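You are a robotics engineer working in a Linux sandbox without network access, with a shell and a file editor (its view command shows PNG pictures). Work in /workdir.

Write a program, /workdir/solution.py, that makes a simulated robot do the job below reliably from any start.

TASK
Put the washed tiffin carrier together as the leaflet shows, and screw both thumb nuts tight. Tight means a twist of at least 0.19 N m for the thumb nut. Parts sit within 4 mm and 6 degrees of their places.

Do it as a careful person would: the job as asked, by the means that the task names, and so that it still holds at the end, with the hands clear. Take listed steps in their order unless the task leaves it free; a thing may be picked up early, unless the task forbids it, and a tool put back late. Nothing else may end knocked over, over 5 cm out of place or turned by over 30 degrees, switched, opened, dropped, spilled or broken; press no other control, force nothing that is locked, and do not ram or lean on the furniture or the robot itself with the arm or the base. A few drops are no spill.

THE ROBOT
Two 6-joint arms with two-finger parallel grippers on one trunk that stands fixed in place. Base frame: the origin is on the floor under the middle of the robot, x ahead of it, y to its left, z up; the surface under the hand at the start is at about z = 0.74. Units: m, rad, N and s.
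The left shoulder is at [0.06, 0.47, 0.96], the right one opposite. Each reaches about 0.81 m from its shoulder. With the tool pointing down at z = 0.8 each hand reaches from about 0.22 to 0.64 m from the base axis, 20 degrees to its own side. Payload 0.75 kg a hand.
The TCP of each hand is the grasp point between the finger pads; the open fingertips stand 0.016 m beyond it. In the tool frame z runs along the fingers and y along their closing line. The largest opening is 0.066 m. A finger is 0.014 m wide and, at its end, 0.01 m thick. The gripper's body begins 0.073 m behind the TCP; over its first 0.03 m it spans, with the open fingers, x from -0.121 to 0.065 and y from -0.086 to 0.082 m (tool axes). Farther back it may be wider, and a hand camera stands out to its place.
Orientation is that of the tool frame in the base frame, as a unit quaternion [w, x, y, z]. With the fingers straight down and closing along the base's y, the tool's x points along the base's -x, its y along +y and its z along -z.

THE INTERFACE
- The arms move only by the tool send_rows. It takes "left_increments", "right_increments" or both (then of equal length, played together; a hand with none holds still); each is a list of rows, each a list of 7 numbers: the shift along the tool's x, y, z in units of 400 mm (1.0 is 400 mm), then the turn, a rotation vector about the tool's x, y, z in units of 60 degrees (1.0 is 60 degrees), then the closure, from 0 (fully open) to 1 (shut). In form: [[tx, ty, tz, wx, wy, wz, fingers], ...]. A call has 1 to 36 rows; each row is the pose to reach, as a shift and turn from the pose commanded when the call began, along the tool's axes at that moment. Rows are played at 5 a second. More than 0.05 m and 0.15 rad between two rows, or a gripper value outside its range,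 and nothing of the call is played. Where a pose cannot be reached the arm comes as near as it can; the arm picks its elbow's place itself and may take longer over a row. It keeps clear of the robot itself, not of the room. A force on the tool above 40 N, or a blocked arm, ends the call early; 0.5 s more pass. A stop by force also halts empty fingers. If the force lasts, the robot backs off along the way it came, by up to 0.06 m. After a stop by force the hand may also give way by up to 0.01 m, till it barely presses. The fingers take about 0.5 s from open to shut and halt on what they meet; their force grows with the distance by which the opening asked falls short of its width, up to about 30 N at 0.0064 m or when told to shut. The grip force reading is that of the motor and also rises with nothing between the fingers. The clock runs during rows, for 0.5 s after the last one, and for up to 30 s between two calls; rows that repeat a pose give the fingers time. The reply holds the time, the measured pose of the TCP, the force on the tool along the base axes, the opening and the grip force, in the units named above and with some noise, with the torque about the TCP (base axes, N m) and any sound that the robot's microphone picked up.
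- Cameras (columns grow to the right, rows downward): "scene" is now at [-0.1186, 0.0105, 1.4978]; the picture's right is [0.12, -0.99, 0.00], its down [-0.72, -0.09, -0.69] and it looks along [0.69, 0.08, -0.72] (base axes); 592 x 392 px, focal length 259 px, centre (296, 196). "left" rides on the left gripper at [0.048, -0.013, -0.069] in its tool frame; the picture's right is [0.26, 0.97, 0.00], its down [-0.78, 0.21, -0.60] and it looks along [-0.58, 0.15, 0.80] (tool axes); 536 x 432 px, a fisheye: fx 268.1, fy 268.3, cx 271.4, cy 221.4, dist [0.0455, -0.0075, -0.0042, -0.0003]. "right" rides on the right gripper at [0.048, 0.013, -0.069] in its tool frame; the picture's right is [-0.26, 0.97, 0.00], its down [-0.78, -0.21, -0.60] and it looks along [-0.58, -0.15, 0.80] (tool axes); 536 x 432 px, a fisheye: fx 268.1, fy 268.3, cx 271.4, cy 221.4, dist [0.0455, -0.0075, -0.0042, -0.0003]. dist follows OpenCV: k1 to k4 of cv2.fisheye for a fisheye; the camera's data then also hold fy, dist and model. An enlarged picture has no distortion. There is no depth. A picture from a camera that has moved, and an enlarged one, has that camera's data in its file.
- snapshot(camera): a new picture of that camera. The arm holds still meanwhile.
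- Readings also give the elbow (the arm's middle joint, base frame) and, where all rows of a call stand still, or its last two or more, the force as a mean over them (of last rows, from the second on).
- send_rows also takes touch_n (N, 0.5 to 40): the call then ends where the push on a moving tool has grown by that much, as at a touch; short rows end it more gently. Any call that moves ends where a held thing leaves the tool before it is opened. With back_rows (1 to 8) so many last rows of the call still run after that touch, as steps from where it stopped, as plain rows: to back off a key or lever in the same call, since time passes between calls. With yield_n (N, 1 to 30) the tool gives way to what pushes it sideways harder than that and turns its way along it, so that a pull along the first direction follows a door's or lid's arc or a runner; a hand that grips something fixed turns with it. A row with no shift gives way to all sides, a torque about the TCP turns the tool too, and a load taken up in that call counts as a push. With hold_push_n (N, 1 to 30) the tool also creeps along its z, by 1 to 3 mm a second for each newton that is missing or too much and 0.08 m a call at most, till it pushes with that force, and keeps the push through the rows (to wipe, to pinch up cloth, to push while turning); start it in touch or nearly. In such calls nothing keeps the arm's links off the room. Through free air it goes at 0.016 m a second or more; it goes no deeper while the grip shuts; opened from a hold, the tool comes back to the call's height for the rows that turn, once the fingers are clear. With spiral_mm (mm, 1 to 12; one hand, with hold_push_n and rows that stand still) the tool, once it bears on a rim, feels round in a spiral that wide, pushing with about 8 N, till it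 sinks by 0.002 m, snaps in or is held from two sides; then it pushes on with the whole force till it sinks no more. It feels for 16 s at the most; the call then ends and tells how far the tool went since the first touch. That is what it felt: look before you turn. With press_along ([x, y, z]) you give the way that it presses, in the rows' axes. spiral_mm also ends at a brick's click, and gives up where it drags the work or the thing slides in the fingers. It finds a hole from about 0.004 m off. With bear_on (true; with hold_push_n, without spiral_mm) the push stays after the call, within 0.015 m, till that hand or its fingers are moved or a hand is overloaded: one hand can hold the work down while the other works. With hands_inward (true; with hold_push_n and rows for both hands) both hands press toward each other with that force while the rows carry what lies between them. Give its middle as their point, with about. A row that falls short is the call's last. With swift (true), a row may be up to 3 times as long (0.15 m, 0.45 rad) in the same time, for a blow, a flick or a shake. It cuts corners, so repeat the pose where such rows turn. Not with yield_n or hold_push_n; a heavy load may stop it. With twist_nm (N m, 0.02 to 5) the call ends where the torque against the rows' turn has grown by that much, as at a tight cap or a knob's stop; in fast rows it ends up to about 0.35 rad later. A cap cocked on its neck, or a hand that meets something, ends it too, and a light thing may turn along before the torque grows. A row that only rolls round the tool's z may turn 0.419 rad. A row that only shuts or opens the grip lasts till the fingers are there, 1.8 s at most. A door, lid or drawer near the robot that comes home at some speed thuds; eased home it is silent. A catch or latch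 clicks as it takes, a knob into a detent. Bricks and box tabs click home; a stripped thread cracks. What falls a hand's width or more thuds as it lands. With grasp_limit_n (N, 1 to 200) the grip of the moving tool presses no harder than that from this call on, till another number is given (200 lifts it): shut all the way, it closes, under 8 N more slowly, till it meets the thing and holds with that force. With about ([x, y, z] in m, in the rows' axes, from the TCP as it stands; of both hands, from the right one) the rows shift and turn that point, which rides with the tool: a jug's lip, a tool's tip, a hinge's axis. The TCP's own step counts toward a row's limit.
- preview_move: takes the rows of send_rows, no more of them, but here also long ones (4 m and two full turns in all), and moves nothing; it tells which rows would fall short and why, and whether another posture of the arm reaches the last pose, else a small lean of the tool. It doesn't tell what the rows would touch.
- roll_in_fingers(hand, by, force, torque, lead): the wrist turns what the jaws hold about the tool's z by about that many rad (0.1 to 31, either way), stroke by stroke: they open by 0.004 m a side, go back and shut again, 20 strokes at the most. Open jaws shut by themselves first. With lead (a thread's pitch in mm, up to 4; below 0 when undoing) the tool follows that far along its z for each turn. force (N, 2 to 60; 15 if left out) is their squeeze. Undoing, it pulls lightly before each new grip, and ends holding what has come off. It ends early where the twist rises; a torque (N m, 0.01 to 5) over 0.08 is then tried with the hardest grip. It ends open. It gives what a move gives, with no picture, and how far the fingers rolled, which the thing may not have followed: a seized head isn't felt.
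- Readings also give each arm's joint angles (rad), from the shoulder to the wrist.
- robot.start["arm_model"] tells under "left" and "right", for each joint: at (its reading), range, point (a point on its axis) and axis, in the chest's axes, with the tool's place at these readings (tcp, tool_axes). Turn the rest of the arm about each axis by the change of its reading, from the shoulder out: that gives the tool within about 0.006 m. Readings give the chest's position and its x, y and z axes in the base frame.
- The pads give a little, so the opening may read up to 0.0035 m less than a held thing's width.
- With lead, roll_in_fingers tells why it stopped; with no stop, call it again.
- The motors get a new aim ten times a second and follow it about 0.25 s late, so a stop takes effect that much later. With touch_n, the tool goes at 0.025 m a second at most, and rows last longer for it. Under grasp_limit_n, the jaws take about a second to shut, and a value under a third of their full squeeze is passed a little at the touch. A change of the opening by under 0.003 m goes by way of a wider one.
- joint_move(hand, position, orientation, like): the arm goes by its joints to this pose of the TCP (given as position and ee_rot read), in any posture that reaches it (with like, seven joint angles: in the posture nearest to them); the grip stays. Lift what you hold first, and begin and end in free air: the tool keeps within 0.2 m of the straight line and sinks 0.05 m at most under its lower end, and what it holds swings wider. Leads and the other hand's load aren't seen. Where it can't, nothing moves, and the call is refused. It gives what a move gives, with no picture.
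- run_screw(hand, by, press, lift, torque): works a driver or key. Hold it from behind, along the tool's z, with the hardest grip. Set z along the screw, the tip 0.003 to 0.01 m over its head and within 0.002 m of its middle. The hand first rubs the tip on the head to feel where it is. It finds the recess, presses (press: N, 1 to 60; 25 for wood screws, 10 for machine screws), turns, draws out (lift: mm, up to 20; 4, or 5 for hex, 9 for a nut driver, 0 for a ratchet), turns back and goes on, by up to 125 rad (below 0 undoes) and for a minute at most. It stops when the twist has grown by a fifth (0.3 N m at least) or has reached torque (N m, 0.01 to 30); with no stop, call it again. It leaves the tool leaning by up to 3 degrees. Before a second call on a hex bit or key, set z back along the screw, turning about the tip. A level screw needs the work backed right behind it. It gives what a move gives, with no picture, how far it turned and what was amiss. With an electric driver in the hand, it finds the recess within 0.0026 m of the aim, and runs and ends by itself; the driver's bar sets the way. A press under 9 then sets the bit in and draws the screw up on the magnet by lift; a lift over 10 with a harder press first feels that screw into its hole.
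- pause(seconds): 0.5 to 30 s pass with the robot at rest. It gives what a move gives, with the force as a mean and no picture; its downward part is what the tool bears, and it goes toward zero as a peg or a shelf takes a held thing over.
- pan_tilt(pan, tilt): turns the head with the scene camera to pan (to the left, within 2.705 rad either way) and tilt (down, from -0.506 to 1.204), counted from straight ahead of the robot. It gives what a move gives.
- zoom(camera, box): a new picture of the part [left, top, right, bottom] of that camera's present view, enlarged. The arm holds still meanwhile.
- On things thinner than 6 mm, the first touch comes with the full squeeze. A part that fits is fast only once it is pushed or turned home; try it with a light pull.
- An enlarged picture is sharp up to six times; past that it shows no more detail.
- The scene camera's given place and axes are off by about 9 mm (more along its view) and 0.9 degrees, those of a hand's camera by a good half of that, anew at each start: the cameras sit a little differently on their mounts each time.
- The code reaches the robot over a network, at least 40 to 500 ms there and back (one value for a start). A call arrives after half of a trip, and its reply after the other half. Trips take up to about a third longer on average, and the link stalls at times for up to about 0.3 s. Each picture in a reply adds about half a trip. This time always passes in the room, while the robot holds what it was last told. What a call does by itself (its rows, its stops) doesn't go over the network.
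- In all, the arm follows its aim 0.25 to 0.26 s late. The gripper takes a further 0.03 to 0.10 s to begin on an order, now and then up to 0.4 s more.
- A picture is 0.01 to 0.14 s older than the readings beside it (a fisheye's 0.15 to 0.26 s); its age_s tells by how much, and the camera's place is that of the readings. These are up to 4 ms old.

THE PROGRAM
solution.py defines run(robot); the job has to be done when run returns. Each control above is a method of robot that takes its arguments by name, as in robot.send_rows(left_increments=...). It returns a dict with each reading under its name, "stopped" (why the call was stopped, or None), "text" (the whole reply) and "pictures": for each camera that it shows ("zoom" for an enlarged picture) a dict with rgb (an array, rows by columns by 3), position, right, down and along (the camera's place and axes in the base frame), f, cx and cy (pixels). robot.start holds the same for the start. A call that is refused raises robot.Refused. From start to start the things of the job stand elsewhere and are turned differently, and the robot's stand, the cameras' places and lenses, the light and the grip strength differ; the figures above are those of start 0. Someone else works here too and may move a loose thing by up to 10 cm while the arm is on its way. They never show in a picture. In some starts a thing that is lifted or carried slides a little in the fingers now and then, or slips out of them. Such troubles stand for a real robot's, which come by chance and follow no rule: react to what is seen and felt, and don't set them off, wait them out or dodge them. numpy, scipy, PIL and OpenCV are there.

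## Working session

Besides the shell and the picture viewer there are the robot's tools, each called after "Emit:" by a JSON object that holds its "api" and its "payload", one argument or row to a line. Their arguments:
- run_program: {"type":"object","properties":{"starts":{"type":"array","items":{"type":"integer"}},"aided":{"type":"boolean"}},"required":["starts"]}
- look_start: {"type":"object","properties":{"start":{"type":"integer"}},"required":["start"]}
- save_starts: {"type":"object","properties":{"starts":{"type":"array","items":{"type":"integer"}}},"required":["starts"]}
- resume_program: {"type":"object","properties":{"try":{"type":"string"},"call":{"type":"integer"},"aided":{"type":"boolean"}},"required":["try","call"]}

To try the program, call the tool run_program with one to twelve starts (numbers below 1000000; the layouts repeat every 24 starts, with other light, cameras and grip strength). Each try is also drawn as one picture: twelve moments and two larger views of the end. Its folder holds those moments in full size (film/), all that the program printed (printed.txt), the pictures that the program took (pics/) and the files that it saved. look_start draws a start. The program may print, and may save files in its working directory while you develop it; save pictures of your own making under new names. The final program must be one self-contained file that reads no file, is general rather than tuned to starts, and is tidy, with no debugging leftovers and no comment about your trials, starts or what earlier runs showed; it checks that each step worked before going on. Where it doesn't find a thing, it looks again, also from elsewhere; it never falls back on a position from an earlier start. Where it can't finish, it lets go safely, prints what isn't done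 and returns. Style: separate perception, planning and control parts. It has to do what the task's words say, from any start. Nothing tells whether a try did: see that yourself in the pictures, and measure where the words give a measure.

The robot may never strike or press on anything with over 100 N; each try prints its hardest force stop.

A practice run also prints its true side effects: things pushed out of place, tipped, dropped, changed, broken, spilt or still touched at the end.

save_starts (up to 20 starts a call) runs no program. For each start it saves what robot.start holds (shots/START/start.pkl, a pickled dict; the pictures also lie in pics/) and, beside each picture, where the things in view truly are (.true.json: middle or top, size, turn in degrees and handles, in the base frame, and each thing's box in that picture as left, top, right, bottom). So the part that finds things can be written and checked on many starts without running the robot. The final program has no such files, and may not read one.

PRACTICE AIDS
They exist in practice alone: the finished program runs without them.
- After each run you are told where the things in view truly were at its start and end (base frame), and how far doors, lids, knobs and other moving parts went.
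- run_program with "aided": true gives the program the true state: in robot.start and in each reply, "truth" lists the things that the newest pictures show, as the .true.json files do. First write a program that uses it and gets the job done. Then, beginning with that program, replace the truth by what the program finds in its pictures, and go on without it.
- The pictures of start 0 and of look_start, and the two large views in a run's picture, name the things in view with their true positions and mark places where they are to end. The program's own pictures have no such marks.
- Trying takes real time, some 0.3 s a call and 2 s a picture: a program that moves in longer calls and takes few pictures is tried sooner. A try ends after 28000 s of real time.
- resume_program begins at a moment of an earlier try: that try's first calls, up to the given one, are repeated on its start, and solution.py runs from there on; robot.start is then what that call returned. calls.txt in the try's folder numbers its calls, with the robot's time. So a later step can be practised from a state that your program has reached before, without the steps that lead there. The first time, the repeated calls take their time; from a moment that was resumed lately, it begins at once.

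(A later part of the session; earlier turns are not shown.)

```bash
cd /workdir/dev; cat p9_job.py
```

```text
from p8_planner import *  #DEV
from contextlib import suppress
from itertools import islice

# ======================================================================================
# Control 2: the steps of the job. Each one checks its result and raises Trouble if it failed.
# ======================================================================================

LOOSE = 34 * MM         # the fingers' opening between two strokes on a nut
SNUG = 22.5 * MM        # the opening asked for while the nut still runs freely
SWEEP = np.pi / 7       # how far they may roll to either side and keep clear of the handle
FOLLOWED = 0.96         # the share of their roll that the nut follows
CLEAR = 170.2 * MM      # the height in the frame of a nut that is well clear of the handle
CLOSE = 168.95 * MM     # and of one that all but touches it
FULL_TWIST = 0.25       # N m at which the turning stops: a third more than what counts as tight
ATTEMPTS = 15


class Strokes:
    """The to and fro of the fingers in one turn of a nut, as wide as the handle and the wrist's range allow.

    A step is the share of the sweep to roll to, the number of its stroke, and the opening.
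    """

    def __init__(self, arm):
        self.arm, self.start = arm, arm.command
        low, high = np.clip(arm.linkage.range[5] + (0.05, -0.05) - arm.joints[5], -SWEEP, SWEEP)
        self.count = int(np.ceil(1.99 * np.pi / max(high - low, 0.2)))
        self.middle, self.share = (low + high) / 2, 0.0

    def play(self, steps, **options):
        """Plays the steps, following the thread down."""
        shares, numbers, openings = np.transpose(steps)
        advances = (numbers + (openings < LOOSE) * (shares + 1) / 2) / self.count * THREAD_PITCH
        rolls = self.middle + shares * np.pi / self.count
        self.arm.play(self.start @ pose(np.outer(advances, EZ), rot(np.outer(rolls, EZ))), 1 - openings / WIDEST, **options)

    @staticmethod
    def new_grip(number, opening):
        """The fingers open, go back and shut on the nut."""
        return [(share, number, LOOSE) for share in (1, 0.35, -0.35, -1, -1)[0 if number else 2:]] + [(-1, number, opening)]

    def spin(self, turns):
        """Turns a nut that runs freely by about so many turns; returns by how many."""
        strokes, steps = max(1, round(turns * self.count / FOLLOWED)), []
        for number in range(strokes):
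            steps += self.new_grip(number, SNUG) + [(share, number, SNUG) for share in (-1 / 3, 1 / 3, 1, 1)]
        self.play(steps + [(share, strokes, LOOSE) for share in (1, 0.5, 0, 0)])
        return strokes * FOLLOWED / self.count

    def wrench(self, turns):
        """Turns the nut slowly and hard, by so many turns at most; tells whether it stood up to the full twist."""
        place = self.arm.reading[:2, 3]
        for number in range(int(np.ceil(turns * self.count))):
            self.play(self.new_grip(number, 0) + [(-1, number, 0)])
            try:
                before = self.arm.joints[5]  #DEV
                self.play([(share, number, 0) for share in np.linspace(-0.75, 1, 8)], twist_nm=FULL_TWIST)
                DEV.stroke(self.arm, number, before, place, '')  #DEV
            except Resistance:
                DEV.stroke(self.arm, number, before, place, 'STOP')  #DEV
                self.arm.fix_command()
                return True
            if norm(self.arm.reading[:2, 3] - place) > 3.5 * MM:     # the fingers begin to walk off the nut
                break
        return False


def is_tight(nut, times=2):
    """Whether the nut stood up to the full twist the last so many times that it was turned."""
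    return sum(nut.held_out[-times:]) == times


class Job:
    def __init__(self, robot):
        self.link, self.scene = Link(robot), Scene()
        DEV.LINK[0], DEV.JOB[0] = self.link, self  #DEV
        self.arms = [Arm(self.link, name) for name in ("left", "right")]
        self.eyes, self.planner = Eyes(self.link, self.scene, self.arms), Planner(self.scene, self.arms)
        self.ready = False

    # ---------------------------------------------------------------- getting about

    def travel(self, arm, tool):
        arm.follow(self.planner.route(arm, arm.joints_for(tool)))

    def park(self, arm):
        if norm(arm.pose[:3, 3] - parking(arm)[:3, 3]) > 0.04:
            self.travel(arm, parking(arm))

    def release(self, arm):
        """Opens the fingers a little and draws them back, as far as the arm's reach allows."""
        arm.grip(min(arm.opening + 0.018, WIDEST), grasp_limit_n=200)
        arm.hold(None)
        path = arm.straight(arm.pose, backed_off(arm.pose))
        arm.follow(path[:max(1, np.cumprod(arm.linkage.room(path) > 0.1).sum())], speed=0.06)

    def lift(self, arm):
        arm.move(shifted(arm.pose, EZ * (LIFT if arm.held.kind is FRAME else clearing_lift(self.scene, arm.held.pose))))

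    def withdraw(self):
        """Gets the hands out of whatever they were doing, empty and clear of everything."""
        for arm in self.arms:
            if arm.command is None:
                arm.fix_command()
            if arm.held and arm.opening < 0.7 * MM:
                arm.held.lose()
                arm.hold(None)
            if self.planner.gaps(arm, 0.02)(arm.joints) < 0.012:
                self.lift(arm) if arm.held else self.release(arm)
        for arm in sorted(self.arms, key=lambda arm: arm.held is not None):
            if arm.held:
                self.check_scene()
                transfer = (self.planner.try_transfer(arm.held, self.planner.stopovers(arm.held), most_stops=0) or
                            self.planner.try_transfer(arm.held, arm.held.origin[None], most_stops=0))
                self.put_down(transfer) if transfer else self.lower(arm)
            self.park(arm)

    def lower(self, arm):
        """Sets down what the hand holds right where it is, by feel."""
        arm.fix_command()
        drop = apply(arm.held.pose, arm.held.shape.skin)[:, 2].min() - TABLE_TOP
        with suppress(Trouble):
            arm.follow(arm.straight(arm.pose, shifted(arm.pose, -EZ * drop)), touch_n=6)
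        arm.fix_command()
        self.release(arm)

    def give_up(self):
        """Lets go safely, and tells what is not done."""
        for arm in self.arms:
            with suppress(Trouble):
                if arm.held:
                    self.lower(arm)
        with suppress(Trouble):
            if self.ready:
                self.withdraw()
        for item in self.left_undone():
            print("Not done:", item)

    # ---------------------------------------------------------------- looking round

    def get_ready(self):
        """Parks the arms, learns where their cameras sit, and finds the board and the leaflet."""
        for arm in self.arms:
            arm.fix_command()
            self.eyes.find_mount(arm)
            raised = pose(np.r_[arm.reading[:2, 3], parking(arm)[2, 3]], DOWN)
            arm.follow(arm.joints_for(np.array([raised, parking(arm)])))
        for pan in (0.0, 0.15, -0.15):
            self.eyes.face_table(pan)
            self.ready = self.eyes.find_furniture(self.eyes.overview()) > 0.4
            if self.ready:
                return
        raise Trouble("the board and the leaflet were not found")

    def check_scene(self):
        """Finds anew the stack, and all that the head can see of the loose parts."""
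        scene, overview, held = self.scene, self.eyes.overview(), [arm.held for arm in self.arms]
        if scene.tins[0].seated:
            self.eyes.find_stack(overview)
        for part in scene.sequence() if scene.frame.pose is not None else ():
            if not (part.seated or part.seat is None or part in held) and (part.pose is None or scene.over_frame(part.pose)):
                self.eyes.find_on_frame(part)
            if not part.seated and part.kind is not NUT:
                break
        stack = [part for part in scene.sequence() if part.pose is not None and part not in held and scene.over_frame(part.pose)]
        loose = [part for part in scene.parts if part not in held + stack + [scene.frame] * bool(stack)]
        self.eyes.search(overview, [part for part in loose if part.pose is None or in_sight(overview, part, scene.solids(part))],
                         scene.work_area())
        DEV.show(overview, [scene.board] + scene.solids(scene.trunk), [scene.trunk], 'survey')  #DEV

    def survey(self):
        """Finds the parts, with the hands' cameras where the head fails, and reads the leaflet."""
        scene, eyes = self.scene, self.eyes
        missing = lambda: [part for part in scene.parts if part.pose is None]
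        self.check_scene()
        for arm in self.arms:
            for lookout in lookouts(arm)[:2] if not arm.error.postures else ():
                self.look_from(arm, lookout, missing())
            self.park(arm)
        for poses in zip(*map(lookouts, self.arms)):
            for arm, lookout in zip(self.arms, poses):
                if missing():
                    self.look_from(arm, lookout, missing())
                    self.park(arm)
        if missing():
            scene.side_margin = min(scene.side_margin + 0.08, 0.35)
        for nut in scene.nuts:
            if nut.pose is None and scene.lid.seated:
                eyes.find_on_lid(nut)
            if nut.pose is not None and not nut.seated and (tilt_of(nut.pose) > 0 or scene.propped(nut)):
                self.look_closely(nut)
        if scene.lid.seat is None and all(tin.pose is not None for tin in scene.tins):
            self.read_leaflet()
        if scene.lid.seat is None or scene.frame.pose is None:
            raise Trouble("the frame and the tins were not all found")

    def look_from(self, arm, lookout, parts):
        try:
            self.travel(arm, lookout)
        except Trouble:
            if arm.command is None:
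                raise
            return
        self.eyes.observe([arm])
        if parts:
            self.eyes.search(self.eyes.hand_view(arm), parts, self.scene.work_area())

    def look_closely(self, nut):
        """Makes sure how a nut lies that seems tipped over or may be propped up."""
        arm, grasp, tool = self.planner.viewpoint(nut)
        self.travel(arm, tool)
        if not self.eyes.examine(arm, nut):
            self.planner.failed.append((arm, grasp))
        self.park(arm)

    def read_leaflet(self):
        scene, eyes = self.scene, self.eyes
        order = stacking_order(eyes.close_up([scene.leaflet]), scene.leaflet, scene.tins)
        for arm in self.arms:
            if order is None:
                self.look_from(arm, lookouts(arm)[0], [])
                order = stacking_order(eyes.close_up([scene.leaflet], eyes.hand_view(arm)), scene.leaflet, scene.tins)
                self.park(arm)
        if order is None:
            raise Trouble("the order of the tins could not be read from the leaflet")
        scene.set_order(order)

    # ---------------------------------------------------------------- moving parts

    def place_frame(self):
        """Stands the frame where both hands can work on it."""
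        frame = self.scene.frame
        for station in islice(self.planner.stations(), 0, 60, 6):
            self.make_room(station)
            if is_near(frame.pose, station, 0.01, 5 * DEG):
                return
            if self.planner.try_transfer(frame, station[None]):
                self.bring(frame, lambda: station[None])
                return self.make_room(frame.pose)
        raise Trouble("there is no place for the frame that both hands reach")

    def make_room(self, station):
        """Puts aside the small parts that would be hard to get at beside a stack on this station."""
        with self.scene.foreseen(station, self.scene.nuts[0]):
            self.planner.share_rods()
        for part in [*self.scene.nuts, self.scene.handle]:
            if part.pose is not None and len(places := self.planner.waiting_places(part, station)):
                DEV.log('===== aside', part.name); DEV.checkpoint(self)  #DEV
                self.bring(part, lambda: places)

    def bring(self, part, goals, seats=False):
        """Brings the part to one of the poses that goals() gives, with new grips on the way if need be."""
        for _ in range(4):
            self.take(part, lambda: self.planner.transfer(part, goals(), seats))
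            transfer = self.planner.transfer(part, goals(), seats)
            self.put_on(transfer) if transfer.seats else self.put_down(transfer)
            self.planner.failed.pop()
            if transfer.seats or np.abs(goals() - transfer.goal).max((1, 2)).min() < 1e-6:
                self.planner.failed.clear()
                return
        raise Trouble(f"no good grip on the {part.name} came about")

    def approach(self, part, plan):
        """Brings the open hand before the part; the plan is made anew if the part lies otherwise than thought."""
        for _ in range(4):
            transfer, thought = plan(), part.pose
            arm, hover = transfer.arm, lambda: backed_off(part.pose @ transfer.grasp)
            self.park(self.planner.other(arm))
            arm.grip(transfer.opening)
            self.travel(arm, hover())
            if not self.eyes.examine(arm, part):
                self.planner.failed.append((arm, transfer.grasp))
                raise Trouble(f"the {part.name} is not where it was")
            if part.kind.round and part.pose[:3, 2] @ thought[:3, 2] > np.cos(12 * DEG):
                part.pose = pose(part.pose[:3, 3], rot(cross(thought[:3, 2], part.pose[:3, 2])) @ thought[:3, :3])
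            if is_near(part.pose, thought):
                if not is_near(part.pose, thought, 6 * MM):
                    arm.move(hover())
                    self.eyes.observe([arm], [part])
                return transfer
        raise Trouble(f"the {part.name} was not seen for certain")

    def take(self, part, plan):
        transfer = self.approach(part, plan)
        arm, tool = transfer.arm, part.pose @ transfer.grasp
        self.planner.failed.append((arm, transfer.grasp))
        if part.origin is None or not self.scene.over_frame(part.pose):
            part.origin = part.pose
        arm.move(backed_off(tool, 0.035), tool)
        DEV.log('at grasp', DEV.fmt(difference(arm.pose, tool)))  #DEV
        arm.grip(0)
        DEV.log('gripped', arm.opening, self.link.readings[arm.name + '_finger_force'], DEV.fmt(difference(arm.pose, tool)))  #DEV
        arm.hold(part)
        if arm.opening < 0.7 * MM:
            raise Trouble(f"the fingers missed the {part.name}")
        self.lift(arm)
        fit = self.eyes.observe([arm], [part], head=True)[0]
        DEV.log('in hand', arm.opening, DEV.fmt(difference(arm.in_hand, inverse(transfer.grasp)))); DEV.truth(part.name, near=part.pose)  #DEV
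        if fit < GOOD_FIT - 0.1:
            raise Trouble(f"the {part.name} did not come with the hand")

    def put_down(self, transfer):
        arm, part = transfer.arm, transfer.arm.held
        tool = lambda height: shifted(transfer.goal, EZ * height) @ inverse(arm.in_hand)
        for _ in range(2):
            self.travel(arm, tool(LIFT))
            self.eyes.observe([arm], [part], head=True)
            if is_near(arm.pose, tool(LIFT)):
                break
        arm.move(tool(0.015), shifted(self.planner.off_the_table(arm, tool(0)), -EZ * 2 * MM), speed=0.04)
        self.release(arm)
        part.pose = transfer.goal
        self.scene.side_margin = max(self.scene.side_margin, STRAY - self.scene.board_margin(part.pose[:3, 3]))
        fit = self.eyes.observe([arm], [part], head=True)[0]
        DEV.log('put down', '%.2f' % fit, DEV.fmt(difference(part.pose, transfer.goal))); DEV.truth(part.name, near=part.pose)  #DEV
        if fit < GOOD_FIT:
            raise Trouble(f"the {part.name} did not stay where it was put")

    def put_on(self, transfer):
        """Threads the part on to the rods, or lays it between them, while the other hand's camera watches."""
        arm, part, scene, frame = transfer.arm, transfer.arm.held, self.scene, self.scene.frame
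        seat, watcher = inverse(frame.pose) @ transfer.goal, self.planner.other(arm)
        lead, misses = np.zeros(3), 0       # lead makes up for what the soft joints fall short by
        tool = lambda height: shifted(frame.pose @ shifted(seat, EZ * height), lead) @ inverse(arm.in_hand)
        holes = np.outer((1, -1), EX * ROD_X * (not part.kind.round)) + EZ * LUG_LOW * (part.kind is TIN)
        mouth = 0.012 if part.kind is LID else ROD_TOP - seat[2, 3] - holes[0, 2]       # where the holes meet the rods
        entered = max(mouth - 0.01, -0.001)

        def look(least_fit=GOOD_FIT - 0.1):
            """How far the holes are off sideways, and how high over its seat the part is."""
            fits = self.eyes.observe([arm, watcher], [part, frame], head=True)
            off = apply(inverse(frame.pose @ seat) @ part.pose, holes) - holes
            DEV.log('look', DEV.fmt(difference(inverse(frame.pose @ seat) @ part.pose, pose())), 'miss %.1f' % (np.linalg.norm(off[:, :2], axis=1).max() * 1000), 'mouth %.0f' % (mouth * 1000), np.round(fits, 2))  #DEV
            if fits[0] < least_fit or fits[1] < GOOD_FIT:
                raise Trouble(f"the {part.name} or the frame is not where it should be")
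            return np.linalg.norm(off[:, :2], axis=1).max(), off[:, 2].max()

        self.travel(arm, tool(clearing_lift(scene, transfer.goal)))
        self.travel(watcher, self.planner.watching_pose(watcher, apply(frame.pose @ seat, holes + EZ * mouth)))
        look()
        for _ in range(12):
            arm.move(tool(mouth + 0.02), tool(mouth + 0.007), speed=0.04)
            short = (tool(mouth + 0.007) - arm.pose)[:2, 3] - lead[:2]
            if look()[0] > 2.5 * MM:
                lead[:2] = np.clip(lead[:2] + 0.7 * short, -4 * MM, 4 * MM)
                continue
            arm.move(tool(mouth + 0.003), tool(entered), speed=0.03)
            DEV.log('peck', DEV.fmt(difference(inverse(frame.pose @ seat) @ part.pose, pose())))  #DEV
            if part.kind is NUT and misses and scene.off_seat(part)[0][2] > mouth - 3 * MM:
                arm.feel_for_hole()
                DEV.log('spiral', self.link.readings.get(f'the {arm.name} tool went since the first touch'))  #DEV
            aside, height = look()
            if aside < 5 * MM and height < mouth - 4 * MM:
                break
            misses += 1
            arm.move(shifted(arm.pose, EZ * 0.012), speed=0.04)
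        else:
            raise Trouble(f"the {part.name} did not go on to the rods")
        if entered > 0:
            lead[:] = 0
            arm.move(tool(-0.004), speed=0.05)
        self.release(arm)
        part.pose = frame.pose @ seat
        look(GOOD_FIT)
        DEV.truth(part.name, near=part.pose); DEV.truth('frame')  #DEV
        part.seated = scene.sits_right(part)
        if not part.seated:
            raise Trouble(f"the {part.name} does not sit right")

    # ---------------------------------------------------------------- screwing

    def see_stack(self, arms, nut):
        fits = self.eyes.observe(arms, [nut, self.scene.handle], head=True)
        DEV.log('stack', np.round(fits, 2), 'nut z %.1f' % ((inverse(self.scene.frame.pose) @ nut.pose)[2, 3] * 1000)); DEV.truth('nut', near=nut.pose); DEV.truth('frame')  #DEV
        if min(fits) < GOOD_FIT - 0.1:
            raise Trouble("the carrier or its nut is not where it was")

    def reach_nut(self, arm, nut, lean=0.0, watchers=()):
        """Sets the open fingers round a nut that sits on its rod."""
        tool = lambda: self.planner.nut_tool(nut, lean)
        if norm(difference(tool(), arm.pose)[:3]) > 0.012:
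            arm.grip(LOOSE + 6 * MM)
            self.travel(arm, backed_off(tool(), OVER_NUT))
            self.see_stack([arm, *watchers], nut)
            arm.move(backed_off(tool(), 0.025), tool(), speed=0.04)
        for _ in range(3):
            self.see_stack([arm, *watchers], nut)
            step = difference(tool(), arm.pose)
            DEV.log('at nut', DEV.fmt(-step))  #DEV
            if norm(step[:3]) < 1.5 * MM and norm(step[3:]) < 2 * DEG:
                return
            arm.move(tool(), speed=0.02)
            if norm(step[:3]) < 4 * MM:
                return

    def run_down(self, nut, height):
        """Screws the nut down to this height in the frame, with a light grip."""
        turns_left = lambda: (nut.seat[2, 3] - height) / THREAD_PITCH
        if turns_left() < 0.1:
            return
        arm = self.planner.arm_for(nut)
        watcher = self.planner.other(arm)
        self.travel(watcher, self.planner.watching_pose(watcher, nut.pose[None, :3, 3]))
        while turns_left() >= 0.1:
            self.reach_nut(arm, nut, watchers=[watcher])
            nut.seat[2, 3] -= THREAD_PITCH * Strokes(arm).spin(turns_left() if turns_left() < 1.5 else FOLLOWED)
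        self.release(arm)
        self.check_height(nut, [arm, watcher])

    def check_height(self, nut, arms):
        self.see_stack(arms, nut)
        if (lag := self.scene.off_seat(nut)[0][2]) > 2 * MM:
            nut.seat[2, 3], nut.held_out = min(nut.seat[2, 3] + lag, THREAD_START), []
            raise Trouble("the nut has not gone down its rod")

    def tighten(self, nut, other):
        """Turns the nut hard, while the other hand steadies the carrier by the other nut.

        Till that one bears as well, it gets a part of a turn only, or it would lever the handle up.
        """
        arm, steadier = self.planner.arm_for(nut), self.planner.arm_for(other)
        self.travel(arm, backed_off(self.planner.nut_tool(nut), OVER_NUT))
        self.reach_nut(steadier, other, STEADY_LEAN)
        steadier.grip(0, grasp_limit_n=8)
        self.reach_nut(arm, nut)
        nut.held_out.append(Strokes(arm).wrench(1 if is_tight(other, times=1) else 0.25))
        arm.grip(LOOSE)
        arm.move(self.planner.nut_tool(nut))
        self.release(arm)
        self.release(steadier)
        self.check_height(nut, [arm, steadier])

    # ---------------------------------------------------------------- the whole

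    def assemble(self):
        """Takes the steps that are still open, in the leaflet's order."""
        scene = self.scene
        if not scene.tins[0].seated:
            DEV.log('===== frame'); DEV.checkpoint(self)  #DEV
            self.place_frame()
        for part in scene.sequence():
            if part.pose is None:
                raise Trouble(f"a {part.name} was not found")
            if not part.seated:
                DEV.log('=====', part.name); DEV.checkpoint(self)  #DEV
                if part.kind is NUT:
                    self.planner.share_rods()
                self.bring(part, lambda: seat_poses(scene, part), seats=True)
            if part.kind is NUT:
                self.run_down(part, CLOSE if all(nut.seated for nut in scene.nuts) else CLEAR)
        self.run_down(scene.nuts[0], CLOSE)
        while not all(map(is_tight, scene.nuts)):
            nut, other = sorted(scene.nuts, key=lambda nut: len(nut.held_out))
            if len(nut.held_out) == 8:
                raise Trouble("the nuts do not come tight")
            DEV.log('===== tighten'); DEV.checkpoint(self)  #DEV
            self.tighten(nut, other)

    def left_undone(self):
        return ([f"a {part.name} is not in its place" for part in self.scene.parts if part.kind is not FRAME and not part.seated] +
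                ["a nut is not tight" for nut in self.scene.nuts if not is_tight(nut)])


def run(robot):
    robot = DEV.Recorder(robot)  #DEV
    work(Job(robot))
    DEV.probe(globals())  #DEV


def work(job):
    """Looks, does what is still to do and looks again, till all is done or the attempts are used up."""
    for _ in range(ATTEMPTS):
        try:
            job.withdraw() if job.ready else job.get_ready()
            job.survey()
            if not job.left_undone():
                return
            job.assemble()
        except Trouble as trouble:
            print("Trouble:", trouble)
            DEV.log('TROUBLE', trouble); DEV.troubled()  #DEV
    job.give_up()
```

```bash
cd /workdir/dev; cat p8_planner.py
```

```text
from p7_eyes import *  #DEV
from collections import namedtuple
from scipy.sparse.csgraph import dijkstra

# ======================================================================================
# Planning: how to hold each part, where the frame should stand, and which way the arms go.
# ======================================================================================

DOWN = np.diag([-1.0, 1.0, -1.0])       # the fingers straight down
BACK_OFF, LIFT = 0.065, 0.04            # from where the hand comes to a part, and how far it first lifts it
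OVER_NUT = 0.04                         # from where it comes to a nut on its rod
STEADY_LEAN = 35 * DEG                  # of the hand that steadies the carrier by one nut
RISKY = 4.0                             # what a pose costs that leaves the arm or the hand hardly any room
Grasps = namedtuple("Grasps", "poses openings costs")
Transfer = namedtuple("Transfer", "arm grasp opening goal seats cost")


def pinches(contact, closing, leans, opening, cost=0.0, rolls=(0,), beyond=6 * MM, way=-EZ):
    """Grasps that come this way to one spot, which lies beyond the TCP.

    They lean about the closing line and roll about the line across it.
    """
    found = []
    for lean in np.array(leans) * DEG:
        for roll in np.array(rolls) * DEG:
            rolled = rot(cross(way, closing) * roll)
            along = rolled @ rot(closing * lean) @ way
            for sign in (1, -1):
                place = pose(contact - beyond * along, axes_from(sign * rolled @ closing, along))
                found.append((place, opening, cost + 0.8 * min(lean ** 2, 0.7) + roll ** 2))
    return found


@lru_cache(None)
def grasps_for(kind):
    """The tool's poses in the part's frame, without those in which the open hand would touch the part."""
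    leans, around = (0, 12, -12, 24, -24, 36, -36, 48, -48, 58, -58), np.arange(0, 180, 15) * DEG
    if kind is TIN:
        sets = [pinches(side * 59 * MM * heading(turn) + mm(0, 0, z), heading(turn), some, 28 * MM, cost + 0.8 * np.cos(turn) ** 2)
                for z, some, cost in ((37, leans[:7], 0), (43, leans[7:9], 0.6))
                for turn in np.arange(30, 151, 15) * DEG for side in (1, -1)]
    elif kind is LID:
        sets = [pinches(mm(0, 0, 24.5), heading(turn), leans, 46 * MM) for turn in around[::2]]
    elif kind is NUT:
        sets = [pinches(EZ * (NUT_MIDDLE + rise), heading(turn), np.unique(np.outer(some, (1, -1))), 44 * MM, 200 * rise,
                        beyond=NUT_GRIP - NUT_MIDDLE)
                for rise, some in ((0, (0, 15, 30, 45, 56, 67, 90, 120)), (3.5 * MM, (40, 56))) for turn in around[::2]]
    elif kind is HANDLE:
        sets = [pinches(EZ * BAR_Z, EY, leans[:7], 38 * MM, rolls=(0, 15, -15, 30, -30, 45, -45))]
        sets += [pinches(mm(x * end, 4 * side, z), closing, range(-45, 46, 15), 20 * MM, 0.4, beyond=8 * MM, way=-side * EY)
                 for x, z, closing in ((35.3, 25, EX), (35.3, 38, EX), (60, 1.5, EZ)) for end in (1, -1) for side in (1, -1)]
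    else:
        sets = [pinches(mm(end * 74.1, 0, 157), EX, leans, 32 * MM) for end in (1, -1)]
    usable = [(place, opening, cost) for place, opening, cost in sum(sets, [])
              if hand_shape(round(opening / MM), 0).distance(apply(inverse(place), kind.shape.skin)) > 1.5 * MM]
    return Grasps(*map(np.array, zip(*usable)))


def backed_off(tool, distance=BACK_OFF):
    return tool @ pose(-EZ * distance)


def seat_poses(scene, part):
    """The poses, all equally good, in which the part sits in its place."""
    turns = np.arange(0, 360, 180 if part.kind in (TIN, HANDLE) else 15) * DEG
    return scene.frame.pose @ part.seat @ about_z(turns)


def clearing_lift(scene, place):
    """How far a part in this place is lifted before it is carried off; in the frame that is above the rods."""
    below_top = scene.frame.pose[2, 3] + ROD_TOP - place[2, 3]
    return below_top + 14 * MM if scene.over_frame(place) and below_top > -4 * MM else LIFT


def nut_grasp(side, height, lean=0.0):
    """The tool on a nut on its rod, in the frame's axes: its camera toward the handle, its wrist leaning away.

    Leaning fingers hold the nut higher up, or their lower corners would pinch the handle's foot as well.
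    """
    along = rot(EY * side * lean) @ -EZ
    contact = np.array([side * ROD_X, 0, height + NUT_GRIP - 6 * MM + 4 * MM * np.sin(lean)])
    return pose(contact - 6 * MM * along, axes_from(side * EY, along))


def parking(arm):
    return pose((0.33, 0.62 * arm.side, 1.03), DOWN)


def lookouts(arm):
    """Poses high over the table, from which the hand's camera sees what the head does not."""
    return [pose((x, arm.side * y, 1.02), rot(EZ * arm.side * turn * DEG) @ DOWN)
            for x, y, turn in ((0.33, 0.3, -30), (0.36, 0.14, -80), (0.3, 0.12, -140), (0.3, 0.3, -140),
                               (0.4, 0.15, 0), (0.4, 0.3, 70), (0.45, 0.25, -50))]


class Obstacles:
    """Tells how much room things have among the given solids and over the table."""

    def __init__(self, scene, solids):
        self.scene = scene
        self.clouds = [apply(solid.pose, solid.shape.skin) for solid in solids]
        self.boxes = np.array([(cloud.min(0), cloud.max(0)) for cloud in self.clouds])

    def gap(self, things, enough=0.03, table=True):
        least = enough
        for thing in things:
            skin = apply(thing.pose, thing.shape.skin)
            low, high = skin.min(0) - enough, skin.max(0) + enough
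            if table and low[2] < TABLE_TOP + BOARD_SIZE[2]:
                least = min(least, self.scene.headroom(skin))
            for k in np.flatnonzero((self.boxes[:, 0] < high).all(1) & (self.boxes[:, 1] > low).all(1)):
                near = self.clouds[k][((self.clouds[k] > low) & (self.clouds[k] < high)).all(1)]
                least = min(least, thing.shape.distance(apply(inverse(thing.pose), near)))
            if least < 0:
                break
        return least


def reach_costs(arm, tools):
    """What it costs to bring the tool to each pose: more near the arm's limits, and infinite beyond them."""
    room = arm.linkage.room(arm.linkage.joints(tools))
    hopeful = (room > -0.3) & (tools[..., 2, 2] < -0.25)
    room[~hopeful] = -1
    if hopeful.any():
        room[hopeful] = arm.linkage.room(arm.joints_for(tools[hopeful]))
    return np.where(room > 0.04, 4 * np.maximum(0.6 - room, 0) ** 2 + RISKY * (room < 0.12), np.inf)


class Planner:
    def __init__(self, scene, arms):
        self.scene, self.arms = scene, arms
        self.failed = []        # arms and grasps with which the part now at hand did not get to its place

    def other(self, arm):
        return self.arms[arm is self.arms[0]]

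    def arm_for(self, nut):
        """The arm on whose side the nut's rod stands."""
        return self.arms[int(nut.seat[0, 3] * self.scene.frame.pose[1, 0] < 0)]

    def nut_tool(self, nut, lean=0.0):
        return self.scene.frame.pose @ nut_grasp(np.sign(nut.seat[0, 3]), nut.seat[2, 3], lean)

    def gaps(self, arm, enough):
        """A function that tells how much room the arm and its load have in a posture."""
        obstacles = Obstacles(self.scene, self.scene.solids(arm.held) + self.other(arm).solids())

        def gap(q):
            things = arm.solids(q)
            load = [Node(things[0].pose @ arm.in_hand, arm.held.shape)] if arm.held else []
            return min(obstacles.gap(things + load, enough), arm.trunk_room(q) + 5 * MM)
        return gap

    def route(self, arm, goal):
        """Postures that lead from the present one to the goal posture, clear of everything."""
        for margin in (0.02, 0.008):
            if arm.linkage.room(goal) > 0 and (path := self._route(arm, goal, margin)) is not None:
                return path
        raise Trouble(f"there is no clear way for the {arm.name} arm")

    def _route(self, arm, goal, margin):
        start, gap = arm.joints, self.gaps(arm, margin)
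        stops = [start, goal]
        for q in (start, goal, (start + goal) / 2):
            tool = arm.linkage.tool(q)
            inward = -heading(q[0])
            stops += [arm.linkage.joints(shifted(tool, EZ * up + inward * back))
                      for up in (0.04, 0.08, 0.13, 0.19, 0.26) for back in (0, 0.05, 0.12)]
        stops = np.array(stops[:2] + [q for q in stops[2:] if arm.linkage.room(q) > 0.08 and gap(q) > 0.95 * margin])
        tools = arm.linkage.tool(stops)
        lengths = (np.linalg.norm(tools[:, None, :3, 3] - tools[:, :3, 3], axis=-1) +
                   0.08 * np.abs(stops[:, None] - stops).max(-1) + 0.02)
        end_gaps, cleared = np.array([gap(start), gap(goal)]), set()

        def is_clear(a, b):
            shares = np.linspace(0, 1, int(lengths[a, b] / 0.012) + 2)[1:-1]
            for share in np.random.default_rng(0).permutation(shares):
                q = stops[a] + share * (stops[b] - stops[a])
                from_ends = np.linalg.norm(arm.linkage.tool(q)[:3, 3] - tools[:2, :3, 3], axis=1)
                if gap(q) < min(0.95 * margin, *(end_gaps - 2 * MM + 0.12 * from_ends)):
                    return False
            return True

        while True:
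            distance, previous = dijkstra(lengths, indices=0, return_predecessors=True)
            if np.isinf(distance[1]) or end_gaps[1] < 0:
                return None
            chain = [1]
            while chain[0]:
                chain.insert(0, previous[chain[0]])
            for leg in set(zip(chain, chain[1:])) - cleared:
                if not is_clear(*leg):
                    lengths[leg] = lengths[leg[::-1]] = np.inf
                    break
                cleared.add(leg)
            else:
                return stops[chain[1:]]

    def watching_pose(self, arm, targets):
        """A pose on the idle hand's own side from which its camera sees the targets, which lie near the rods' tops."""
        middle, poses, eyes, costs = targets.mean(0), [], [], []
        for bearing, rise, distance, dip in grid(np.arange(20, 161, 10) * DEG, np.array([10, 20, 30]) * DEG, (0.23, 0.27, 0.31),
                                                 np.array([40, 50, 60, 70]) * DEG, 0, 0)[:, :4]:
            outward = heading(arm.side * bearing)
            eyes.append(middle + distance * (outward * np.cos(rise) + EZ * np.sin(rise)))
            rotation = axes_from(cross(outward, EZ), -EZ * np.cos(dip) - outward * np.sin(dip))
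            poses.append(pose(eyes[-1] - rotation @ arm.mount[:3, 3], rotation))
            off_axis = np.arccos(unit(rotation @ (-0.25, 0, 1)) @ unit(middle - eyes[-1]))
            costs.append(8 * off_axis ** 2 + 3 * distance + rise + 0.6 * abs(outward @ self.scene.frame.pose[:3, 0]))
        screens = self.scene.solids(self.scene.frame, *self.scene.nuts, self.other(arm).held) + self.other(arm).solids()
        probes = (targets[:, None] + 8 * MM * np.r_[np.eye(3)[:2], -np.eye(3)[:2]]).reshape(-1, 3)
        costs = costs + reach_costs(arm, np.array(poses))
        for k in np.flatnonzero(np.isfinite(costs)):
            costs[k] += 3 * hidden_by(screens, eyes[k], probes).mean()
        obstacles = Obstacles(self.scene, self.scene.solids() + self.other(arm).solids())
        for k in np.argsort(costs)[:np.isfinite(costs).sum()]:
            if obstacles.gap(arm.solids(arm.joints_for(poses[k])), 0.05) > 0.045:
                print('   watch', k, costs[k].round(2), (eyes[k] - middle).round(2))  #DEV
                return poses[k]
        raise Trouble(f"the {arm.name} hand finds no place to watch from")

    def viewpoint(self, nut):
        """The arm, a grasp, and the pose before that grasp from which to have a close look at a loose nut."""
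        grasps, obstacles = grasps_for(NUT), Obstacles(self.scene, self.scene.solids())
        tools = backed_off(pose(nut.pose[:3, 3]) @ grasps.poses, BACK_OFF + 0.02)
        costs = np.array([reach_costs(arm, tools) + grasps.costs for arm in self.arms]) + self._shunned(grasps)
        for k in np.argsort(costs, None)[:np.isfinite(costs).sum()]:
            arm, grasp, tool = self.arms[k // len(tools)], grasps.poses[k % len(tools)], tools[k % len(tools)]
            if obstacles.gap(arm.solids(arm.joints_for(tool))) > 0.02 and not self._screened(arm, tool, nut):
                return arm, grasp, tool
        raise Trouble("no hand can get near the nut")

    def stopovers(self, part, solids=None):
        """Poses in which the part can be put down, with room for a hand round it: for either arm and for both."""
        spots = spots_between((0.2, -0.4), (0.56, 0.4), 0.02)
        margins = self.scene.board_margin(spots)
        beside = np.minimum(-margins, self.scene.table_margin(spots)) > part.shape.radius + 0.01
        spots = spots[(margins > min(part.shape.radius + 0.005, 0.045)) | beside]
        spots[:, 2] = self.scene.level(spots)
        cloud = np.concatenate([apply(solid.pose, solid.shape.skin[::3]) for solid in solids or self.scene.solids(part)])
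        keep_off = min(part.shape.radius, 0.065) + np.clip(cloud[:, 2] - TABLE_TOP - 0.04, 0, 0.06)
        room = np.array([(np.linalg.norm(cloud[:, :2] - spot[:2], axis=1) - keep_off).min() for spot in spots])
        reaches = [np.linalg.norm(spots[:, :2] - arm.linkage.shoulder[:2], axis=1) for arm in self.arms]
        chosen = np.zeros((0, 3))
        for reach in [np.max(reaches, 0), *reaches] * 3:
            free = (room > -0.015) & (np.linalg.norm(spots[:, None] - chosen, axis=-1) > 0.06).all(1)
            if free.any():
                chosen = np.r_[chosen, spots[free][[np.argmin((np.maximum(reach - 0.48, 0) - np.minimum(room, 0.05))[free])]]]
        return shifted(part.kind.stances(30 * DEG, True), chosen[:, None]).reshape(-1, 4, 4)

    def seating_cost(self, part):
        transfer = self.try_transfer(part, seat_poses(self.scene, part), seats=True, most_stops=0)
        return transfer.cost if transfer else np.inf

    def share_rods(self):
        """Gives the loose nuts the free rods to which they are most easily brought."""
        nuts, rods = self.scene.nuts, pose([(side * ROD_X, 0, THREAD_START) for side in (1, -1)])

        def cost(nut, rod):
            if nut.seated or nut.pose is None:
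                return 100 * (nut.seated and nut.seat[0, 3] != rod[0, 3])
            nut.seat = rod
            return min(self.seating_cost(nut), 4 + tilt_of(nut.pose) + norm((self.scene.frame.pose @ rod - nut.pose)[:2, 3]))

        for nut, rod in zip(nuts, min(rods, rods[::-1], key=lambda order: sum(map(cost, nuts, order)))):
            if not nut.seated:
                nut.seat = rod

    def waiting_places(self, part, station):
        """Where the part had better wait, if it would be hard to get at beside a stack on that station."""
        scene, present = self.scene, [Node(solid.pose, solid.shape) for solid in self.scene.solids(part)]
        with scene.foreseen(station, part):
            if (as_it_lies := self.seating_cost(part)) < 1.1:
                return []
            places, costs = self.stopovers(part, present + scene.solids(part)), []
            places, alike = places[places[:, 2, 2] > 0.9], 12 if part.kind.round else 1
            for part.pose in places[::alike]:
                costs += [self.seating_cost(part)] * alike
        places = places[np.less(costs, min(as_it_lies - 0.5, min(costs, default=0) + 0.3))]
        transfer = len(places) and self.try_transfer(part, places)
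        return places if transfer and transfer.cost < as_it_lies else []

    def try_transfer(self, *arguments, **options):
        try:
            return self.transfer(*arguments, **options)
        except Trouble:
            return None

    def transfer(self, part, goals, seats=False, most_stops=2):
        """The first transfer on the cheapest way of the part to any of the goals, directly or by way of the table.

        A part that is in a hand begins its way as it is held. Grasps that have failed on it are shunned.
        """
        grasps, holders = grasps_for(part.kind), [arm for arm in self.arms if arm.held is part]
        for arm in holders:
            held = (inverse(arm.in_hand), arm.opening + 0.018, 0.0)
            grasps = Grasps(*(np.concatenate([[one], others]) for one, others in zip(held, grasps)))
        obstacles = Obstacles(self.scene, self.scene.solids(part))
        places = np.concatenate([[part.pose], goals, self.stopovers(part) if most_stops else goals[:0]])
        lifts = np.array([clearing_lift(self.scene, place) if part.kind is not FRAME else LIFT for place in places])
        tools, ends = places[:, None] @ grasps.poses, slice(1, 1 + len(goals))
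        for arm in holders:
            tools[:, 0] = self.off_the_table(arm, tools[:, 0])
        costs = np.full((2,) + tools.shape[:2], np.inf)
        costs[:, :ends.stop] = self._hold_costs(tools[:ends.stop], lifts[:ends.stop]) + grasps.costs / 2
        tested, found = np.zeros(costs.shape, bool), []
        if seats and part.kind is NUT:
            costs[:, ends] += 0.3 * np.linalg.norm(rotvec(tools[ends] @ inverse(self.nut_tool(part))), axis=-1)
        costs[:, 0] += self._shunned(grasps)
        for arm in holders:
            hold = self.arms.index(arm), 0, 0
            costs[:, 0], costs[hold], tested[hold] = np.inf, 0.0, True
        for stops in range(most_stops + 1):
            if stops == 1:
                lying = 0.3 * (places[ends.stop:, 2:3, 2] < 0.9)
                costs[:, ends.stop:] = self._hold_costs(tools[ends.stop:], lifts[ends.stop:]) + grasps.costs / 2 + lying
            for _ in range(600 if found else 3000):
                legs = cheapest_legs(costs, len(goals), stops)
                holds = [(arm, place, grasp) for arm, grasp, *both in legs for place in both]
                doubtful = [hold for hold in holds if not tested[hold]]
                if not doubtful:
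                    break
                arm, place, grasp = doubtful[0]
                alike = np.abs(tools[..., :3, :] - tools[place, grasp, :3]).max((2, 3)) < 1e-6
                alike &= ~tested[arm] & np.isfinite(costs[arm])
                tested[arm] |= alike
                costs[arm, alike] += self._crowding(self.arms[arm], obstacles, Node(places[place], part.shape), tools[place, grasp],
                                                    grasps.openings[grasp], lifts[place], place > len(goals) * seats)
            if legs and not doubtful:
                arm, grasp, _, place = legs[0]
                print('   plan', part.name, legs, [round(float(costs[hold]), 2) for hold in holds], tested.sum())  #DEV
                found.append(Transfer(self.arms[arm], grasps.poses[grasp], grasps.openings[grasp], places[place],
                                      seats and not stops, sum(costs[hold] for hold in holds)))
                if max(costs[hold] for hold in holds) < RISKY:
                    break
        if not found:
            raise Trouble(f"no hand can bring the {part.name} to its place")
        return min(found, key=lambda transfer: transfer.cost)

    def off_the_table(self, arm, tools):
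        """The poses, raised a little where the fingers would touch the table as they let go."""
        corners = np.swapaxes(tools[..., :3, :3] @ arm.hand(arm.opening + 0.018).corners.T + tools[..., :3, 3:], -1, -2)
        return shifted(tools, EZ * np.clip(1.5 * MM - self.scene.headroom(corners), 0, 8 * MM)[..., None])

    def _shunned(self, grasps):
        """By arm and grasp, what it costs that it is like one that has failed."""
        costs = np.zeros((2, len(grasps.poses)))
        for arm, grasp in self.failed:
            costs[self.arms.index(arm)] += 0.7 * (np.abs(grasps.poses - grasp).max((1, 2)) < 0.3)
        return costs

    def _hold_costs(self, tools, lifts):
        """By arm, place and grasp, as far as reach and the table allow."""
        lowest = (tools[..., 2, :3] @ hand_shape(40, 0).corners.T).min(-1) + tools[..., 2, 3]
        usable = lowest > self.scene.level(tools[..., :3, 3], -0.02) + 0.8 * MM
        raised = shifted(tools, lifts[:, None, None] * EZ)
        costs = np.full((2,) + usable.shape, np.inf)
        for table, arm in zip(costs, self.arms):
            table[usable] = np.max([reach_costs(arm, poses[usable]) for poses in (tools, raised, backed_off(tools))], 0)
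        return costs + 0.8 * (1 + tools[..., 2, 2])

    def _crowding(self, arm, obstacles, thing, tool, opening, lift, is_stopover):
        """What it costs that the hand comes near other things as it takes the thing there or leaves it."""
        tools = [backed_off(tool, share * BACK_OFF) for share in (0, 0.3, 0.6, 1)]
        tools += [shifted(tool, EZ * lift * share) for share in (0.25, 0.5, 0.75, 1)]
        if self.scene.headroom(apply(tool, arm.hand(opening).skin)) < 0.8 * MM:
            return np.inf
        postures = arm.joints_for(np.array(tools))
        gap = min(obstacles.gap(arm.solids(postures, opening), 0.015, table=False), arm.trunk_room(postures, opening))
        if is_stopover:
            coming_down = [Node(shifted(thing.pose, EZ * lift * share), thing.shape) for share in (0, 0.5, 1)]
            gap = min(gap, obstacles.gap(coming_down, 0.015, table=False) - 5 * MM)
        if gap < MM:
            return np.inf
        return (0.015 - gap) * 60 + RISKY * (gap < 3 * MM) + 2 * self._screened(arm, backed_off(tool), thing)

    def _screened(self, arm, tool, thing):
        """The share of a thing that the trunk hides from the camera of a hand in this pose."""
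        eye = (tool @ arm.mount)[:3, 3] - EX * 8 * MM
        return hidden_by([self.scene.trunk], eye, apply(thing.pose, thing.shape.skin[::20])).mean()

    def stations(self):
        """Poses for the frame, the best first, in which each arm can work at the rod on its side."""
        frame = self.scene.frame
        steps = grid(span(0.2, 0.008), span(0.3, 0.0125), 0, 0, 0, span(90 * DEG, 10 * DEG))
        places = nudged(upright(*frame.pose[:2, 3], TABLE_TOP + BOARD_SIZE[2], yaw_of(frame.pose)), steps)
        margins = np.min([self.scene.board_margin(places[:, :3] @ (x, 0, 0, 1)) for x in (ROD_X, -ROD_X)], 0)
        usable = (margins > 0.025) & (np.abs(places[:, 1, 0]) > np.cos(25 * DEG)) & (np.abs(places[:, 1, 3]) < 0.15)
        steps, places, margins = steps[usable], places[usable], margins[usable]
        costs = (steps.any(1) * 0.5 + 1.5 * np.linalg.norm(steps[:, :2], axis=1) + 0.2 * np.abs(steps[:, 5]) +
                 1.5 * places[:, 0, 0] ** 2 + 10 * np.maximum(0.33 - places[:, 0, 3], 0) + 25 * np.maximum(0.07 - margins, 0))
        for arm in self.arms:
            facing = np.where(places[:, 1:2, :1] * arm.side > 0, places, places @ upright(0, 0, 0, np.pi))
            tools = [backed_off(nut_grasp(1, THREAD_START, lean), OVER_NUT) for lean in (0, STEADY_LEAN)]
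            reach = reach_costs(arm, facing[:, None] @ tools).max(1)
            costs += reach + 5 * np.maximum(reach - 0.4, 0)
        for part in self.scene.parts:
            if part is not frame and part.pose is not None:
                crowding = 12 * (0.16 - np.linalg.norm(places[:, :2, 3] - part.pose[:2, 3], axis=1))
                costs += crowding.clip(0, 0.3 if part.kind is NUT else None)
        obstacles = Obstacles(self.scene, self.scene.solids(frame, *self.scene.nuts))
        for k in np.argsort(costs)[:np.isfinite(costs).sum()]:
            if not steps[k].any() or obstacles.gap([Node(places[k], frame.shape)], table=False) > 0.012:
                print('   station', places[k][:2, 3].round(3), steps[k].round(3), costs[k].round(2))  #DEV
                yield places[k]


def cheapest_legs(costs, goals, stopovers):
    """Legs (arm, grasp, from, to) from place 0 to one of the next goals places, through so many of the rest."""
    number = np.arange(costs.shape[1])
    totals, stages = np.where(number == 0, 0.0, np.inf), []
    for allowed in [number > goals] * stopovers + [(number > 0) & (number <= goals)]:
        taken = costs + totals[:, None]
        brought = costs + taken.min(1, keepdims=True)
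        totals = np.where(allowed, brought.min((0, 2)), np.inf)
        stages.append((taken, brought))
    legs, place = [], int(totals.argmin())
    for taken, brought in reversed(stages) if np.isfinite(totals[place]) else ():
        arm, grasp = divmod(int(brought[:, place].argmin()), costs.shape[2])
        end, place = place, int(taken[arm, :, grasp].argmin())
        legs.insert(0, (arm, grasp, place, end))
    return legs
```

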